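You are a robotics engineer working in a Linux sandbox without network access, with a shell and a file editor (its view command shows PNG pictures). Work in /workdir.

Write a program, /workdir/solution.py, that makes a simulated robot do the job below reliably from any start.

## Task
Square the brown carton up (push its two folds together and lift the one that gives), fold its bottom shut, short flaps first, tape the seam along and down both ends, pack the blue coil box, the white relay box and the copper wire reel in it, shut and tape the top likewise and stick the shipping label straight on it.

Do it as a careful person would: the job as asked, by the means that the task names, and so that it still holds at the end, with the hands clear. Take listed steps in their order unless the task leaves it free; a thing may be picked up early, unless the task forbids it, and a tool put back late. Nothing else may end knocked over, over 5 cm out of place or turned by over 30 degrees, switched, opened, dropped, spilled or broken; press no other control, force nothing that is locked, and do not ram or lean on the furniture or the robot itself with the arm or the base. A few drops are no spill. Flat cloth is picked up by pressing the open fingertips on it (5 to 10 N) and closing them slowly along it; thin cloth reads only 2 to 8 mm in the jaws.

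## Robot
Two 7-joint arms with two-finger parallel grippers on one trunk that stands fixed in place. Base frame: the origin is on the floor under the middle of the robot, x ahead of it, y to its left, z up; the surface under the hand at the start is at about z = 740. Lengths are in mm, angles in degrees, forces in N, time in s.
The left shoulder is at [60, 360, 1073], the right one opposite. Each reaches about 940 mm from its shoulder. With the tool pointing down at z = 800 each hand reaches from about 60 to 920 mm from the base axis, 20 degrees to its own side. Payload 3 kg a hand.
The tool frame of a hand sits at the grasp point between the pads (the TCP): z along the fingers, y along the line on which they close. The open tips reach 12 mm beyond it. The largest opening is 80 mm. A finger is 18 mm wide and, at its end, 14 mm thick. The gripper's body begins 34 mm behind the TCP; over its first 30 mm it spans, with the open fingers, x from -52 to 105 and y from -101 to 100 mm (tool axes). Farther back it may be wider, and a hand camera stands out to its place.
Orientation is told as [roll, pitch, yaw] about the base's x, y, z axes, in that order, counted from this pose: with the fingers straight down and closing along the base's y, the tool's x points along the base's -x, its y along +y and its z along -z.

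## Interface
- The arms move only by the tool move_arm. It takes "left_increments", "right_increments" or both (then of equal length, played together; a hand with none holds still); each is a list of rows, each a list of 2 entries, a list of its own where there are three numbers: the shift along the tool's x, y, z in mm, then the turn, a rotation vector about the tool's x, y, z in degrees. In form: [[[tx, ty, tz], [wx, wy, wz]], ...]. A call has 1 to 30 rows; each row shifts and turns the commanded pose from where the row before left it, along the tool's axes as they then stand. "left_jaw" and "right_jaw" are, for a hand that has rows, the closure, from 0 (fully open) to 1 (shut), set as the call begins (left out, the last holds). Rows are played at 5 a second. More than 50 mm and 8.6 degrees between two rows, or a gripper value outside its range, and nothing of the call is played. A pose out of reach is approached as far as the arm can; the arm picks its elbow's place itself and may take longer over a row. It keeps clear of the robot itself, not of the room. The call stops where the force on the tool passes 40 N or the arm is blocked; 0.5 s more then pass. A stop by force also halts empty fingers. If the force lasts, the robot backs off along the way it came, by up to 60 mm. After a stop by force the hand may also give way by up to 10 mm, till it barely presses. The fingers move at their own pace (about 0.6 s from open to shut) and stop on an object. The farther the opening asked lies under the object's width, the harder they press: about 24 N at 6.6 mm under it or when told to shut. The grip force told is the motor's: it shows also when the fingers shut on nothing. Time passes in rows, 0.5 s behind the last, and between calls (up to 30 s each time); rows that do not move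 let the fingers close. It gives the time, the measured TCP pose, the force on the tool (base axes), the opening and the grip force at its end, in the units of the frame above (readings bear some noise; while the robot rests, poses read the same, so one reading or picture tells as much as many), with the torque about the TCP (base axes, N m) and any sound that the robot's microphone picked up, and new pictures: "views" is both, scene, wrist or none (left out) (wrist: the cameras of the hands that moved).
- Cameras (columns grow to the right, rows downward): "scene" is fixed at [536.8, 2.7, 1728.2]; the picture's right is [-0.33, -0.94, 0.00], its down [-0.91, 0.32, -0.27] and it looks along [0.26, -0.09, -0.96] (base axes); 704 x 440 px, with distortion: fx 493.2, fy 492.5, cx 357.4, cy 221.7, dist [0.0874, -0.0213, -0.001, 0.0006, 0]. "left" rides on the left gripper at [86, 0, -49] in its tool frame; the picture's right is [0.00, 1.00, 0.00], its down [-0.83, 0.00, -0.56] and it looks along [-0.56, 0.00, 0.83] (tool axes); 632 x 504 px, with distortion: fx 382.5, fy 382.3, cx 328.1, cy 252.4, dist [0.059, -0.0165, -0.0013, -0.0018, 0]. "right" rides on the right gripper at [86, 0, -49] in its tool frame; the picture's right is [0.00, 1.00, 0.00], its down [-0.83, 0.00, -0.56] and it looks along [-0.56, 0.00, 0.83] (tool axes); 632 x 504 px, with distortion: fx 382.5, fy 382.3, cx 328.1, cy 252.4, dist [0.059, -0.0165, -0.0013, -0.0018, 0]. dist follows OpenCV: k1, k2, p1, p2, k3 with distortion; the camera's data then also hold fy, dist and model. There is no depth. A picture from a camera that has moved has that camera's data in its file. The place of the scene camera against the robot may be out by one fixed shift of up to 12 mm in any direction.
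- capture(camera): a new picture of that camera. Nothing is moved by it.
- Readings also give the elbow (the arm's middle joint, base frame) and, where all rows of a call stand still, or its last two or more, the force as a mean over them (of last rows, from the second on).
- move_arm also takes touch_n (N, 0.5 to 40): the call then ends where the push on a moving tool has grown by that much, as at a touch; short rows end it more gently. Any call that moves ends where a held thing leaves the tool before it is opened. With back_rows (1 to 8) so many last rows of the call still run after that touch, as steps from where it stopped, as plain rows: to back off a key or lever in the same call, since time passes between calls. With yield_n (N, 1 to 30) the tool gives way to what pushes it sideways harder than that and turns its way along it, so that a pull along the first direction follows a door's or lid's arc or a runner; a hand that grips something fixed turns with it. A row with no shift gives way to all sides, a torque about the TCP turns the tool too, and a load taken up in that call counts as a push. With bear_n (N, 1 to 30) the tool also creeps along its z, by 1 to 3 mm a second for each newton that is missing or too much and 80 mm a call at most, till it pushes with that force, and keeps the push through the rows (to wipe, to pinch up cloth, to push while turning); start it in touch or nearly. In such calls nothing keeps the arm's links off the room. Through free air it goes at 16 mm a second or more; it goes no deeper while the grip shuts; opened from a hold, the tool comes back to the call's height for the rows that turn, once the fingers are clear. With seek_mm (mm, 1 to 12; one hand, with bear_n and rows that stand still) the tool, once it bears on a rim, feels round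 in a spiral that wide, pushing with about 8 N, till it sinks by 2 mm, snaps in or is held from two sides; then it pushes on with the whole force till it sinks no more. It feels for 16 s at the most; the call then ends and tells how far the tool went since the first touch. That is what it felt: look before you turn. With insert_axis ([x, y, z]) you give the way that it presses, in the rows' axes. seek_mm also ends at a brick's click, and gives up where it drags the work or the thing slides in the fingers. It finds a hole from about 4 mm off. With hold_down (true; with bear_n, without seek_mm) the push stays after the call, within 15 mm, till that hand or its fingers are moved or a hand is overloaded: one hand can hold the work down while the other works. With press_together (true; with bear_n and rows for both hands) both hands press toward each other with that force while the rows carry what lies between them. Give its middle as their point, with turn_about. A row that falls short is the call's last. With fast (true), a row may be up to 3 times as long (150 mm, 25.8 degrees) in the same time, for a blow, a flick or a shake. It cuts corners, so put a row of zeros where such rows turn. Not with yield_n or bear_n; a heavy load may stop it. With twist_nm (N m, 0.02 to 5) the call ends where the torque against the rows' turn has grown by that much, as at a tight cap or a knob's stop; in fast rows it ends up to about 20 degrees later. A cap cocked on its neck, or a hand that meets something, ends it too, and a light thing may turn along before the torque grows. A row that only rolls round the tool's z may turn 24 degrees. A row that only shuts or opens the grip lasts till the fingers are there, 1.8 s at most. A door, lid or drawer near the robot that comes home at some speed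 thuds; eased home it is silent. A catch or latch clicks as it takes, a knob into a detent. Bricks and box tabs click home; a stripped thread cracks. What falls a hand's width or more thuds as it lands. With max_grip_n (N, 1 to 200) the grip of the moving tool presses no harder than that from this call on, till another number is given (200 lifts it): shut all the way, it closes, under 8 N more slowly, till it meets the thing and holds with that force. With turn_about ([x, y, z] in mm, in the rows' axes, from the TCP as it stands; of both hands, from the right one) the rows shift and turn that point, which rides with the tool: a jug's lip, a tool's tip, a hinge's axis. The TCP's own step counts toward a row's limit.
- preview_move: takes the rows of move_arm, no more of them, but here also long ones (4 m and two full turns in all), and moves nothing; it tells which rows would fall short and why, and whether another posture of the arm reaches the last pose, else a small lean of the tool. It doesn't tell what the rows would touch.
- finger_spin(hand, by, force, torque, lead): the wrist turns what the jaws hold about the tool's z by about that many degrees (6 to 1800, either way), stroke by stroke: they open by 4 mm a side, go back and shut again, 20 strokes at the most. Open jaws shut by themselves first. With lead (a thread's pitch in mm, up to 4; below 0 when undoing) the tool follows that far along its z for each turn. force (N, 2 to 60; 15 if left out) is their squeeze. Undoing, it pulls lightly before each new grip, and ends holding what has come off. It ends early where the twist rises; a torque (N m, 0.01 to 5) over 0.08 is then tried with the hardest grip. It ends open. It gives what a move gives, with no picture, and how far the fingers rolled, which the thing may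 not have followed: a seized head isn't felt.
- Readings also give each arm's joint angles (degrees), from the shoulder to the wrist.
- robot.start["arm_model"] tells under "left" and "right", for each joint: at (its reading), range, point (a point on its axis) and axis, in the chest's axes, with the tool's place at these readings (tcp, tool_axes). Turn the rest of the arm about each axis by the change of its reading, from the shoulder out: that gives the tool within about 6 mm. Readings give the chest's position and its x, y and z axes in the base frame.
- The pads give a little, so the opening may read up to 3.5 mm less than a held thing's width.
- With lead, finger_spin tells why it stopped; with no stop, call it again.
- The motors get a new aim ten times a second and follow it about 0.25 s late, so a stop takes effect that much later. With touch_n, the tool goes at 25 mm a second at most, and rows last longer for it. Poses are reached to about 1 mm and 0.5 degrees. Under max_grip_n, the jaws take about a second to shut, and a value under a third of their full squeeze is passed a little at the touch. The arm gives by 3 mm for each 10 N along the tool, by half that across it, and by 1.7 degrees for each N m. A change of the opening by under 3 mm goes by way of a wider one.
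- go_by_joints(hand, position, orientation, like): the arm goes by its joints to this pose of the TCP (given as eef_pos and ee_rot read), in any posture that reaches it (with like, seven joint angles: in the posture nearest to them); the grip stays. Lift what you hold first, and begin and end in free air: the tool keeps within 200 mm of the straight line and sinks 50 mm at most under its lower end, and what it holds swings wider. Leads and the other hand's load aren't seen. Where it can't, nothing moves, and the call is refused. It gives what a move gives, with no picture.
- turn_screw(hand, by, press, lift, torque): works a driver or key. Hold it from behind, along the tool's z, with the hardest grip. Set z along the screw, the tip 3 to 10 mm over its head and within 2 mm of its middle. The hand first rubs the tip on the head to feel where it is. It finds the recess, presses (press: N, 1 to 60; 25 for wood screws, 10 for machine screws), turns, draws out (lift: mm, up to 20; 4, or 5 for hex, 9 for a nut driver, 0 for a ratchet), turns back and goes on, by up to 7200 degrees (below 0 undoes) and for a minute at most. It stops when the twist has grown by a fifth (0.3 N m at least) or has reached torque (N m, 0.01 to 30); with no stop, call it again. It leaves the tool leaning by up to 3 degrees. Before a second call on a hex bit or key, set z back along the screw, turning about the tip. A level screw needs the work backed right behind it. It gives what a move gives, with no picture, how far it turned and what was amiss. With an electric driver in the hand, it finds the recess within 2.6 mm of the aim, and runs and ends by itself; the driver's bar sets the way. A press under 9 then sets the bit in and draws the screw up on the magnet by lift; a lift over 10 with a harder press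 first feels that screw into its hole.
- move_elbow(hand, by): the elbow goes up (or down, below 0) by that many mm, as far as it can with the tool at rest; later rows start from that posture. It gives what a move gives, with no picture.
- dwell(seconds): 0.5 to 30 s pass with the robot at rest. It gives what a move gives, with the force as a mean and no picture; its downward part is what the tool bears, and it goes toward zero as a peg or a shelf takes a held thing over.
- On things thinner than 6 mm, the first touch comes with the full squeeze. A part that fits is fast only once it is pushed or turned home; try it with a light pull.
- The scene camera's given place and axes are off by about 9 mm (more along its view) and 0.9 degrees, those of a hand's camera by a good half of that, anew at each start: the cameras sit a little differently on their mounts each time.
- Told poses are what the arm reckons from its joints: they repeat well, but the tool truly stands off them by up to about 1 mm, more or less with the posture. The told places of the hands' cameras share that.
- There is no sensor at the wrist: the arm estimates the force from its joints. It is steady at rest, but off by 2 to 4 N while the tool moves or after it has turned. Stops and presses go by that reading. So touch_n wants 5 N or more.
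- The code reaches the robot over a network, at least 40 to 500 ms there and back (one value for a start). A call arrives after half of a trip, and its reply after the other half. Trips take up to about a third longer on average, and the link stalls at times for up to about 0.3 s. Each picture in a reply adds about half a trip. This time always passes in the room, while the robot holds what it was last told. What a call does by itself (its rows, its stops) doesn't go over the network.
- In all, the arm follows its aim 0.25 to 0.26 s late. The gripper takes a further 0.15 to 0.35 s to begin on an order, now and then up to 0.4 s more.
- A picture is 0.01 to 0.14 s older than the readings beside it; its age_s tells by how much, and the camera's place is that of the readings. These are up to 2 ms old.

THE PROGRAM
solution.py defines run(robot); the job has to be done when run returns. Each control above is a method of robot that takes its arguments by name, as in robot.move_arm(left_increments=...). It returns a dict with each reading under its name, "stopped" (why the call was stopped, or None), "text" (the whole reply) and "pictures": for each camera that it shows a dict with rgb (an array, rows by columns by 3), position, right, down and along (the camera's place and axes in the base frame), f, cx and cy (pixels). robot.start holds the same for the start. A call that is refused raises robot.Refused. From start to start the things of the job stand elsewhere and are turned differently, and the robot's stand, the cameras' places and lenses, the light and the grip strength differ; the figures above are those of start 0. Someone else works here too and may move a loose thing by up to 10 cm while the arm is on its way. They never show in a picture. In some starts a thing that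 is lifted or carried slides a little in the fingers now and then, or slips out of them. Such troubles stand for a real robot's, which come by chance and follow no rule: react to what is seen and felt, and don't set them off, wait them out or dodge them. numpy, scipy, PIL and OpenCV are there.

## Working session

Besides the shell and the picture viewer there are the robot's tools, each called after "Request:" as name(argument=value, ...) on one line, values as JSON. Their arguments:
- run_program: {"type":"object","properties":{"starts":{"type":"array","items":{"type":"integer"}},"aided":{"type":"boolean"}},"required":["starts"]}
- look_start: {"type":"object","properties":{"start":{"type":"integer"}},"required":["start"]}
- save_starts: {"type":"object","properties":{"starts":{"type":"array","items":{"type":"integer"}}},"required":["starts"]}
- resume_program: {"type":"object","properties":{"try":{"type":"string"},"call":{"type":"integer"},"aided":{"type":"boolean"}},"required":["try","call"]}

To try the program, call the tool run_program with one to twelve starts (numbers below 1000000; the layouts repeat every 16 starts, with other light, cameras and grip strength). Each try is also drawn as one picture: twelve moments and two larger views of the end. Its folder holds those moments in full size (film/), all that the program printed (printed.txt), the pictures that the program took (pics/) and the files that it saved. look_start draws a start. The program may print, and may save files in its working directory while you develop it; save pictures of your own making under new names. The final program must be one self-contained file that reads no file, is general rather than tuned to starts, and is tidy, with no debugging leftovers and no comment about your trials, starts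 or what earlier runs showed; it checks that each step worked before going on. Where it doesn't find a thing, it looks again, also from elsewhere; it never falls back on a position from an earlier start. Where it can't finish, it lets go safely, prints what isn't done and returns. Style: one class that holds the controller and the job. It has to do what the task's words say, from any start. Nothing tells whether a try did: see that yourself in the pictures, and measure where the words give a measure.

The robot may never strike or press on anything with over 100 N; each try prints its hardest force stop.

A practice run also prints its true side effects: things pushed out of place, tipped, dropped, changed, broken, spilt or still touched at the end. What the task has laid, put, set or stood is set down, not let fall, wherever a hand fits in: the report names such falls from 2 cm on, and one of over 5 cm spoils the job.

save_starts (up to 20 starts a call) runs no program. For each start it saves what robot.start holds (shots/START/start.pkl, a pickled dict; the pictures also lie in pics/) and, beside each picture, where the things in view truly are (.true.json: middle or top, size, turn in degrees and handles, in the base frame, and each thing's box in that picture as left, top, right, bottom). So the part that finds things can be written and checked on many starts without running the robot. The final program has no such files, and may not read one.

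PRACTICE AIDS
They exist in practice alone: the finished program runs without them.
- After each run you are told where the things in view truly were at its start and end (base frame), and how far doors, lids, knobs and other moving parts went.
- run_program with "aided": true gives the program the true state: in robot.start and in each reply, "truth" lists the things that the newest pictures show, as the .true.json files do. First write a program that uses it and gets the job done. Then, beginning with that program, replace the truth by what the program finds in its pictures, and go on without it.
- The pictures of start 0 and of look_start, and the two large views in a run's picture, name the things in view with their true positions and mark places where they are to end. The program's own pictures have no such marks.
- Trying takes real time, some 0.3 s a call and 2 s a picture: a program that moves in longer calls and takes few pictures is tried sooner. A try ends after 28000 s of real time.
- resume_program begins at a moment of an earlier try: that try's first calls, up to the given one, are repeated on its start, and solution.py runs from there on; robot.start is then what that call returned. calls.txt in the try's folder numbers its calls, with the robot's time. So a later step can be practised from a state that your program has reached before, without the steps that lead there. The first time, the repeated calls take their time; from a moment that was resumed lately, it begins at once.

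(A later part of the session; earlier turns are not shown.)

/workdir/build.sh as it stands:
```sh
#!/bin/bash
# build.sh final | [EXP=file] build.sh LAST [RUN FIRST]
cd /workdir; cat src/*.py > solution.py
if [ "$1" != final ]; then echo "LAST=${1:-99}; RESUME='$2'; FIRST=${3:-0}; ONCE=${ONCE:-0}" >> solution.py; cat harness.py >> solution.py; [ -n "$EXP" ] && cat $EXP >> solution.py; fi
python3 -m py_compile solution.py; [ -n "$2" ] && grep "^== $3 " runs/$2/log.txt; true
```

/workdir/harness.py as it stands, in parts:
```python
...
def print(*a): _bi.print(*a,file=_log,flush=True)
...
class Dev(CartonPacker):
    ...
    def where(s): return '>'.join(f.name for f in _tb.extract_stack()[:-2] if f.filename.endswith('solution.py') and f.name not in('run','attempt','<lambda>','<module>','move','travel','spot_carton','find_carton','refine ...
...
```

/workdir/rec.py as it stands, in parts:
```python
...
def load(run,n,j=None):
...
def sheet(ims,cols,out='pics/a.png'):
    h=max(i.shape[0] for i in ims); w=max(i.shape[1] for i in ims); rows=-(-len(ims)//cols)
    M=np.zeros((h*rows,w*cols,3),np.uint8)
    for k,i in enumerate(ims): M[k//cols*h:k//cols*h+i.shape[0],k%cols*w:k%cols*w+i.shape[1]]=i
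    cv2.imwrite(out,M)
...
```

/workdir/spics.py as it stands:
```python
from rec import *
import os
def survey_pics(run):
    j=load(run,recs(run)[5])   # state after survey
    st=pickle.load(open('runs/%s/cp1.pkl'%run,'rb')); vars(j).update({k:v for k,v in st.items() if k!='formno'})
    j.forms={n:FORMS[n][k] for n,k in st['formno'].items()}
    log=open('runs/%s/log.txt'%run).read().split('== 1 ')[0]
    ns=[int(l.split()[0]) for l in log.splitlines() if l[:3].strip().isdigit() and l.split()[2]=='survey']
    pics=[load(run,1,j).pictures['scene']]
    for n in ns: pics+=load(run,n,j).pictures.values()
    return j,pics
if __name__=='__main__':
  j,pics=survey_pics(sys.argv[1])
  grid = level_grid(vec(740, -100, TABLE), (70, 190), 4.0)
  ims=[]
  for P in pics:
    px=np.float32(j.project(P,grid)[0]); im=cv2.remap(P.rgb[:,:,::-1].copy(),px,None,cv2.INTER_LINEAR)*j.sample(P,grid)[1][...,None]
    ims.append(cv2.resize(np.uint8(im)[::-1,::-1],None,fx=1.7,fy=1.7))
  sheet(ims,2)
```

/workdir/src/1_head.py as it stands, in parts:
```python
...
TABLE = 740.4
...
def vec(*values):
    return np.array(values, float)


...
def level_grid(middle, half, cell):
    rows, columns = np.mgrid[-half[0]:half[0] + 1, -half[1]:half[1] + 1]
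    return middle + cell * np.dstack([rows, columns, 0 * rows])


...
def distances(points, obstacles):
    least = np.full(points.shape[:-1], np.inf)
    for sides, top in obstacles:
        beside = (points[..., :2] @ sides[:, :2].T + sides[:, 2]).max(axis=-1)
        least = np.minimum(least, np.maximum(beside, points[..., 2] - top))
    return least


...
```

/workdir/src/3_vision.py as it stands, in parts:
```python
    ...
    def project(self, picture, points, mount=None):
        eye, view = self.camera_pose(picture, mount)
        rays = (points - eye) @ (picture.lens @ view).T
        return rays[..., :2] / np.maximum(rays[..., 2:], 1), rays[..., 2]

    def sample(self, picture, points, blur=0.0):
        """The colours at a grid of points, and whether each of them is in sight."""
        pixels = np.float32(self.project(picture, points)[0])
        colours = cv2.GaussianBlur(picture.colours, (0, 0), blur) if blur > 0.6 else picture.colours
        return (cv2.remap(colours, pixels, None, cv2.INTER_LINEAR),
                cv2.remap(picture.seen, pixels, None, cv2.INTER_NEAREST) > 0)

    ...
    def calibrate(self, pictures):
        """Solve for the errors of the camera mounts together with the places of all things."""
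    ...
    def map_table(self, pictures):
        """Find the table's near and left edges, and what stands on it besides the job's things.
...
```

Request:
run_program(starts=[56,58,61,50], aided=true)

```text
start 56: the program ran to its end; ended at 39 s after 6 calls; force stops 0; side effects: none; picture: runs/081_start56/film.png
truly, at the start (base frame, mm): brown carton middle [708.0, -200.0, 742.0], turned -84.0 degrees; blue coil box middle [688.0, -14.0, 758.0], turned 74.0 degrees; brown carton inside top [664.0, -204.0, 818.0], turned -84.0 degrees; white relay box middle [717.0, 99.0, 757.0], turned 113.0 degrees; copper wire reel middle [805.0, 26.0, 760.0], turned 61.0 degrees; shipping label middle [845.0, 146.0, 815.0], turned -83.0 degrees; brown carton front bottom flap middle [620.0, -209.0, 742.0], turned to 0.0 degrees (shut 90.0, open 0.0); brown carton left bottom flap middle [620.0, -173.0, 748.0], turned to 0.0 degrees (shut 90.0, open 0.0); brown carton back bottom flap middle [635.0, -358.0, 751.0], turned to 0.0 degrees (shut 90.0, open 0.0); brown carton right bottom flap middle [643.0, -392.0, 744.0], turned to -0.0 degrees (shut 90.0, open 0.0); label feeder middle [877.0, 150.0, 777.0], turned -83.0 degrees; masking tape middle [790.0, 355.0, 752.0], turned -90.0 degrees; brown carton left wall middle [705.0, -165.0, 748.0], turned to 2.0 degrees (shut 90.0, open 0.0); brown carton back wall middle [724.0, -349.0, 751.0], turned to 178.0 degrees (shut 90.0, open 0.0); brown carton left top flap middle [789.0, -156.0, 748.0], turned to 0.0 degrees (shut 90.0, open 0.0); brown carton front top flap middle [797.0, -190.0, 742.0], turned to 0.0 degrees (shut 90.0, open 0.0)
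truly, at the end (base frame, mm): brown carton middle [708.0, -200.0, 742.0], turned -84.0 degrees; blue coil box middle [688.0, -14.0, 758.0], turned 74.0 degrees; brown carton inside top [664.0, -204.0, 818.0], turned -84.0 degrees; white relay box middle [717.0, 99.0, 757.0], turned 113.0 degrees; copper wire reel middle [805.0, 26.0, 760.0], turned 61.0 degrees; shipping label middle [845.0, 146.0, 815.0], turned -83.0 degrees; brown carton right bottom flap middle [643.0, -392.0, 744.0], turned to -0.0 degrees (shut 90.0, open 0.0); brown carton back bottom flap middle [635.0, -358.0, 751.0], turned to 0.0 degrees (shut 90.0, open 0.0)
truly, parts that move: brown carton front bottom flap turns from 90 (shut) to 0 (open) degrees: 0 at the start, 0 to 0 on the way, 0 at the end; brown carton left bottom flap turns from 90 (shut) to 0 (open) degrees: 0 at the start, 0 to 0 on the way, 0 at the end; brown carton back bottom flap turns from 90 (shut) to 0 (open) degrees: 0 at the start, 0 to 0 on the way, 0 at the end; brown carton right bottom flap turns from 90 (shut) to 0 (open) degrees: -0 at the start, -0 to -0 on the way, -0 at the end; brown carton left wall turns from 90 (shut) to 0 (open) degrees: 2 at the start, 2 to 2 on the way, 2 at the end; brown carton back wall turns from 90 (shut) to 0 (open) degrees: 178 at the start, 178 to 178 on the way, 178 at the end; brown carton left top flap turns from 90 (shut) to 0 (open) degrees: 0 at the start, 0 to 0 on the way, 0 at the end; brown carton front top flap turns from 90 (shut) to 0 (open) degrees: 0 at the start, 0 to 0 on the way, 0 at the end

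start 58: the program ran to its end; ended at 44 s after 6 calls; force stops 0; side effects: none; picture: runs/081_start58/film.png
truly, at the start (base frame, mm): brown carton middle [712.0, -24.0, 742.0], turned -81.0 degrees; blue coil box middle [664.0, 168.0, 758.0], turned -26.0 degrees; brown carton inside top [668.0, -31.0, 818.0], turned -81.0 degrees; white relay box middle [626.0, 300.0, 757.0], turned -56.0 degrees; copper wire reel middle [708.0, 259.0, 760.0], turned -98.0 degrees; shipping label middle [869.0, 104.0, 815.0], turned -75.0 degrees; brown carton back bottom flap middle [647.0, -185.0, 751.0], turned to 0.0 degrees (shut 90.0, open 0.0); brown carton front bottom flap middle [624.0, -37.0, 742.0], turned to 0.0 degrees (shut 90.0, open 0.0); brown carton left bottom flap middle [623.0, -2.0, 748.0], turned to 0.0 degrees (shut 90.0, open 0.0); brown carton back wall middle [735.0, -172.0, 751.0], turned to 178.0 degrees (shut 90.0, open 0.0); brown carton left wall middle [707.0, 11.0, 748.0], turned to 2.0 degrees (shut 90.0, open 0.0); brown carton back top flap middle [823.0, -158.0, 751.0], turned to 0.0 degrees (shut 90.0, open 0.0); red tape gun middle [764.0, -393.0, 769.0], turned 33.0 degrees; brown carton front top flap middle [800.0, -10.0, 742.0], turned to 0.0 degrees (shut 90.0, open 0.0); masking tape middle [790.0, 405.0, 752.0], turned -90.0 degrees; brown carton left top flap middle [791.0, 24.0, 748.0], turned to 0.0 degrees (shut 90.0, open 0.0)
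truly, at the end (base frame, mm): brown carton middle [712.0, -24.0, 742.0], turned -81.0 degrees; blue coil box middle [664.0, 168.0, 758.0], turned -26.0 degrees; brown carton inside top [668.0, -31.0, 818.0], turned -81.0 degrees; white relay box middle [626.0, 300.0, 757.0], turned -56.0 degrees; copper wire reel middle [708.0, 259.0, 760.0], turned -98.0 degrees; shipping label middle [869.0, 104.0, 815.0], turned -75.0 degrees
truly, parts that move: brown carton back bottom flap turns from 90 (shut) to 0 (open) degrees: 0 at the start, 0 to 0 on the way, 0 at the end; brown carton front bottom flap turns from 90 (shut) to 0 (open) degrees: 0 at the start, 0 to 0 on the way, 0 at the end; brown carton left bottom flap turns from 90 (shut) to 0 (open) degrees: 0 at the start, 0 to 0 on the way, 0 at the end; brown carton back wall turns from 90 (shut) to 0 (open) degrees: 178 at the start, 178 to 178 on the way, 178 at the end; brown carton left wall turns from 90 (shut) to 0 (open) degrees: 2 at the start, 2 to 2 on the way, 2 at the end; brown carton back top flap turns from 90 (shut) to 0 (open) degrees: 0 at the start, 0 to 0 on the way, 0 at the end; brown carton front top flap turns from 90 (shut) to 0 (open) degrees: 0 at the start, 0 to 0 on the way, 0 at the end; brown carton left top flap turns from 90 (shut) to 0 (open) degrees: 0 at the start, 0 to 0 on the way, 0 at the end

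start 61: the program ran to its end; ended at 42 s after 6 calls; force stops 0; side effects: none; picture: runs/081_start61/film.png
truly, at the start (base frame, mm): brown carton middle [699.0, -214.0, 742.0], turned -77.0 degrees; blue coil box middle [918.0, -172.0, 758.0], turned 26.0 degrees; brown carton inside top [656.0, -225.0, 818.0], turned -77.0 degrees; white relay box middle [679.0, 150.0, 757.0], turned 85.0 degrees; copper wire reel middle [780.0, -46.0, 760.0], turned -55.0 degrees; shipping label middle [778.0, 100.0, 815.0], turned -72.0 degrees; brown carton front bottom flap middle [613.0, -235.0, 742.0], turned to 0.0 degrees (shut 90.0, open 0.0); brown carton left bottom flap middle [608.0, -200.0, 748.0], turned to 0.0 degrees (shut 90.0, open 0.0); brown carton back bottom flap middle [647.0, -381.0, 751.0], turned to 0.0 degrees (shut 90.0, open 0.0); brown carton right bottom flap middle [659.0, -414.0, 744.0], turned to -0.0 degrees (shut 90.0, open 0.0); label feeder middle [809.0, 110.0, 777.0], turned -72.0 degrees; brown carton left wall middle [691.0, -180.0, 748.0], turned to 2.0 degrees (shut 90.0, open 0.0); brown carton back wall middle [734.0, -360.0, 751.0], turned to 178.0 degrees (shut 90.0, open 0.0); masking tape middle [840.0, 305.0, 752.0], turned -90.0 degrees; brown carton left top flap middle [773.0, -160.0, 748.0], turned to 0.0 degrees (shut 90.0, open 0.0); brown carton front top flap middle [785.0, -194.0, 742.0], turned to 0.0 degrees (shut 90.0, open 0.0)
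truly, at the end (base frame, mm): blue coil box middle [918.0, -172.0, 758.0], turned 26.0 degrees; brown carton inside top [656.0, -225.0, 818.0], turned -77.0 degrees; white relay box middle [679.0, 150.0, 757.0], turned 85.0 degrees; copper wire reel middle [780.0, -46.0, 760.0], turned -55.0 degrees; shipping label middle [778.0, 100.0, 815.0], turned -72.0 degrees; brown carton back bottom flap middle [647.0, -381.0, 751.0], turned to 0.0 degrees (shut 90.0, open 0.0); brown carton right bottom flap middle [659.0, -414.0, 744.0], turned to -0.0 degrees (shut 90.0, open 0.0)
truly, parts that move: brown carton front bottom flap turns from 90 (shut) to 0 (open) degrees: 0 at the start, 0 to 0 on the way, 0 at the end; brown carton left bottom flap turns from 90 (shut) to 0 (open) degrees: 0 at the start, 0 to 0 on the way, 0 at the end; brown carton back bottom flap turns from 90 (shut) to 0 (open) degrees: 0 at the start, 0 to 0 on the way, 0 at the end; brown carton right bottom flap turns from 90 (shut) to 0 (open) degrees: -0 at the start, -0 to -0 on the way, -0 at the end; brown carton left wall turns from 90 (shut) to 0 (open) degrees: 2 at the start, 2 to 2 on the way, 2 at the end; brown carton back wall turns from 90 (shut) to 0 (open) degrees: 178 at the start, 178 to 178 on the way, 178 at the end; brown carton left top flap turns from 90 (shut) to 0 (open) degrees: 0 at the start, 0 to 0 on the way, 0 at the end; brown carton front top flap turns from 90 (shut) to 0 (open) degrees: 0 at the start, 0 to 0 on the way, 0 at the end

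start 50: the program ran to its end; ended at 40 s after 6 calls; force stops 0; side effects: none; picture: runs/081_start50/film.png
truly, at the start (base frame, mm): brown carton middle [723.0, -187.0, 742.0], turned -88.0 degrees; blue coil box middle [677.0, 31.0, 758.0], turned 150.0 degrees; brown carton inside top [678.0, -189.0, 818.0], turned -88.0 degrees; white relay box middle [676.0, 163.0, 757.0], turned -44.0 degrees; copper wire reel middle [776.0, 140.0, 760.0], turned 91.0 degrees; shipping label middle [849.0, 32.0, 815.0], turned -101.0 degrees; brown carton back bottom flap middle [639.0, -340.0, 751.0], turned to 0.0 degrees (shut 90.0, open 0.0); masking tape middle [790.0, 255.0, 752.0], turned -90.0 degrees; brown carton back wall middle [728.0, -337.0, 751.0], turned to 178.0 degrees (shut 90.0, open 0.0); brown carton front bottom flap middle [634.0, -190.0, 742.0], turned to 0.0 degrees (shut 90.0, open 0.0); brown carton left bottom flap middle [637.0, -155.0, 748.0], turned to 0.0 degrees (shut 90.0, open 0.0); brown carton back top flap middle [817.0, -334.0, 751.0], turned to 0.0 degrees (shut 90.0, open 0.0); brown carton left wall middle [721.0, -152.0, 748.0], turned to 2.0 degrees (shut 90.0, open 0.0); brown carton front top flap middle [811.0, -184.0, 742.0], turned to 0.0 degrees (shut 90.0, open 0.0); label feeder middle [881.0, 25.0, 777.0], turned -101.0 degrees; brown carton left top flap middle [806.0, -149.0, 748.0], turned to 0.0 degrees (shut 90.0, open 0.0)
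truly, at the end (base frame, mm): brown carton middle [723.0, -187.0, 742.0], turned -88.0 degrees; blue coil box middle [677.0, 31.0, 758.0], turned 150.0 degrees; brown carton inside top [678.0, -189.0, 818.0], turned -88.0 degrees; white relay box middle [676.0, 163.0, 757.0], turned -44.0 degrees; copper wire reel middle [776.0, 140.0, 760.0], turned 91.0 degrees; shipping label middle [849.0, 32.0, 815.0], turned -101.0 degrees; brown carton right bottom flap middle [644.0, -375.0, 744.0], turned to -0.0 degrees (shut 90.0, open 0.0); brown carton back bottom flap middle [639.0, -340.0, 751.0], turned to 0.0 degrees (shut 90.0, open 0.0)
truly, parts that move: brown carton back bottom flap turns from 90 (shut) to 0 (open) degrees: 0 at the start, 0 to 0 on the way, 0 at the end; brown carton back wall turns from 90 (shut) to 0 (open) degrees: 178 at the start, 178 to 178 on the way, 178 at the end; brown carton front bottom flap turns from 90 (shut) to 0 (open) degrees: 0 at the start, 0 to 0 on the way, 0 at the end; brown carton left bottom flap turns from 90 (shut) to 0 (open) degrees: 0 at the start, 0 to 0 on the way, 0 at the end; brown carton back top flap turns from 90 (shut) to 0 (open) degrees: 0 at the start, 0 to 0 on the way, 0 at the end; brown carton left wall turns from 90 (shut) to 0 (open) degrees: 2 at the start, 2 to 2 on the way, 2 at the end; brown carton front top flap turns from 90 (shut) to 0 (open) degrees: 0 at the start, 0 to 0 on the way, 0 at the end; brown carton left top flap turns from 90 (shut) to 0 (open) degrees: 0 at the start, 0 to 0 on the way, 0 at the end
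```

```bash
cd /workdir && cat > /tmp/a.py <<'E'
from spics import *
ims=[]
for run in sys.argv[1:]:
  st=pickle.load(open('runs/%s/cp0.pkl'%run,'rb'))
  j=load(run,5); pics=[load(run,1,j).pictures['scene']]
  for n in (2,3,4,5): pics+=load(run,n,j).pictures.values()
  j.calibrate(pics); j.map_table(pics); print(run,j.table,len(j.clutter))
  grid = level_grid(vec(740, -100, TABLE), (70, 190), 4.0)
  im=0
  for P in (pics[-1],pics[0]):
    px=np.float32(j.project(P,grid)[0]); s=j.sample(P,grid)[1][...,None]; im=np.where(s,cv2.remap(P.rgb[:,:,::-1].copy(),px,None,cv2.INTER_LINEAR),im)
  im=np.uint8(im); d=distances(grid,j.clutter); im[abs(d)<2.5]=(0,255,255)
  ims.append(cv2.resize(im[::-1,::-1],None,fx=1.7,fy=1.7))
sheet(ims,2)
E
./py /tmp/a.py 081_start56 081_start58 081_start61 081_start50; grep -h "survey" runs/081_start5[68]/log.txt | cut -c1-150
```

```text
081_start56 (array([ 552., -860.]), array([1020.,  448.])) 9
081_start58 (array([ 548., -860.]), array([1020.,  496.])) 6
081_start61 (array([ 600., -860.]), array([1020.,  400.])) 4
081_start50 (array([ 552., -860.]), array([1020.,  352.])) 6
  1   3.2 survey>park l[ 370  540 1030] e0.6 F[ 1  0 -1] w80.1 r[ 370 -541 1031] e1.3 F[0 1 0] w80.1  PIC
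  2  15.5 survey l[ 560   59 1000] e0.5 F[2 0 0] w80.1 r[ 559 -281 1000] e0.8 F[-1 -1  0] w80.1  PIC
  3  18.6 survey l[660  49 999] e0.8 F[1 3 0] w80.1 r[ 689 -472 1000] e1.5 F[ 0  1 -2] w80.1  PIC
  4  23.0 survey l[ 560  199 1000] e0.6 F[ 0 -1 -1] w80.1 r[ 620 -182 1000] e0.9 F[-1 -2  0] w80.1  PIC
  5  25.0 survey l[ 570  301 1039] e1.2 F[ 1 -1 -1] w80.1  PIC
  1   2.9 survey>park l[ 370  540 1031] e0.8 F[1 0 1] w80.0 r[ 370 -540 1030] e0.5 F[1 0 0] w80.0  PIC
  2  17.5 survey l[ 560  210 1000] e0.5 F[1 0 0] w80.0 r[ 559 -129  999] e1.4 F[ 0 -1  1] w80.0  PIC
  3  20.9 survey l[ 660  200 1000] e0.6 F[ 0 -1  0] w80.0 r[ 690 -320 1000] e0.6 F[-1  0 -2] w80.0  PIC
  4  25.5 survey l[ 559  350 1000] e0.8 F[0 0 1] w80.0 r[ 619  -29 1000] e1.0 F[1 0 2] w80.0  PIC
  5  27.6 survey l[ 570  300 1041] e0.9 F[0 0 0] w80.0  PIC
```

View /workdir/pics/a.png

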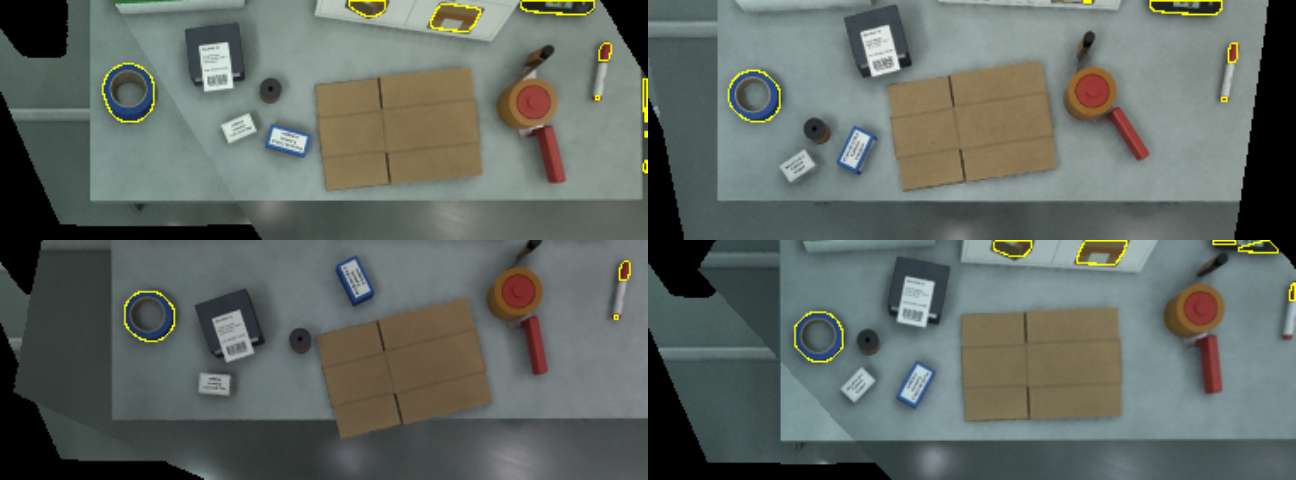

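```bash
cd /workdir && ONCE=4 ./build.sh 10
```

```text
(no output)
```

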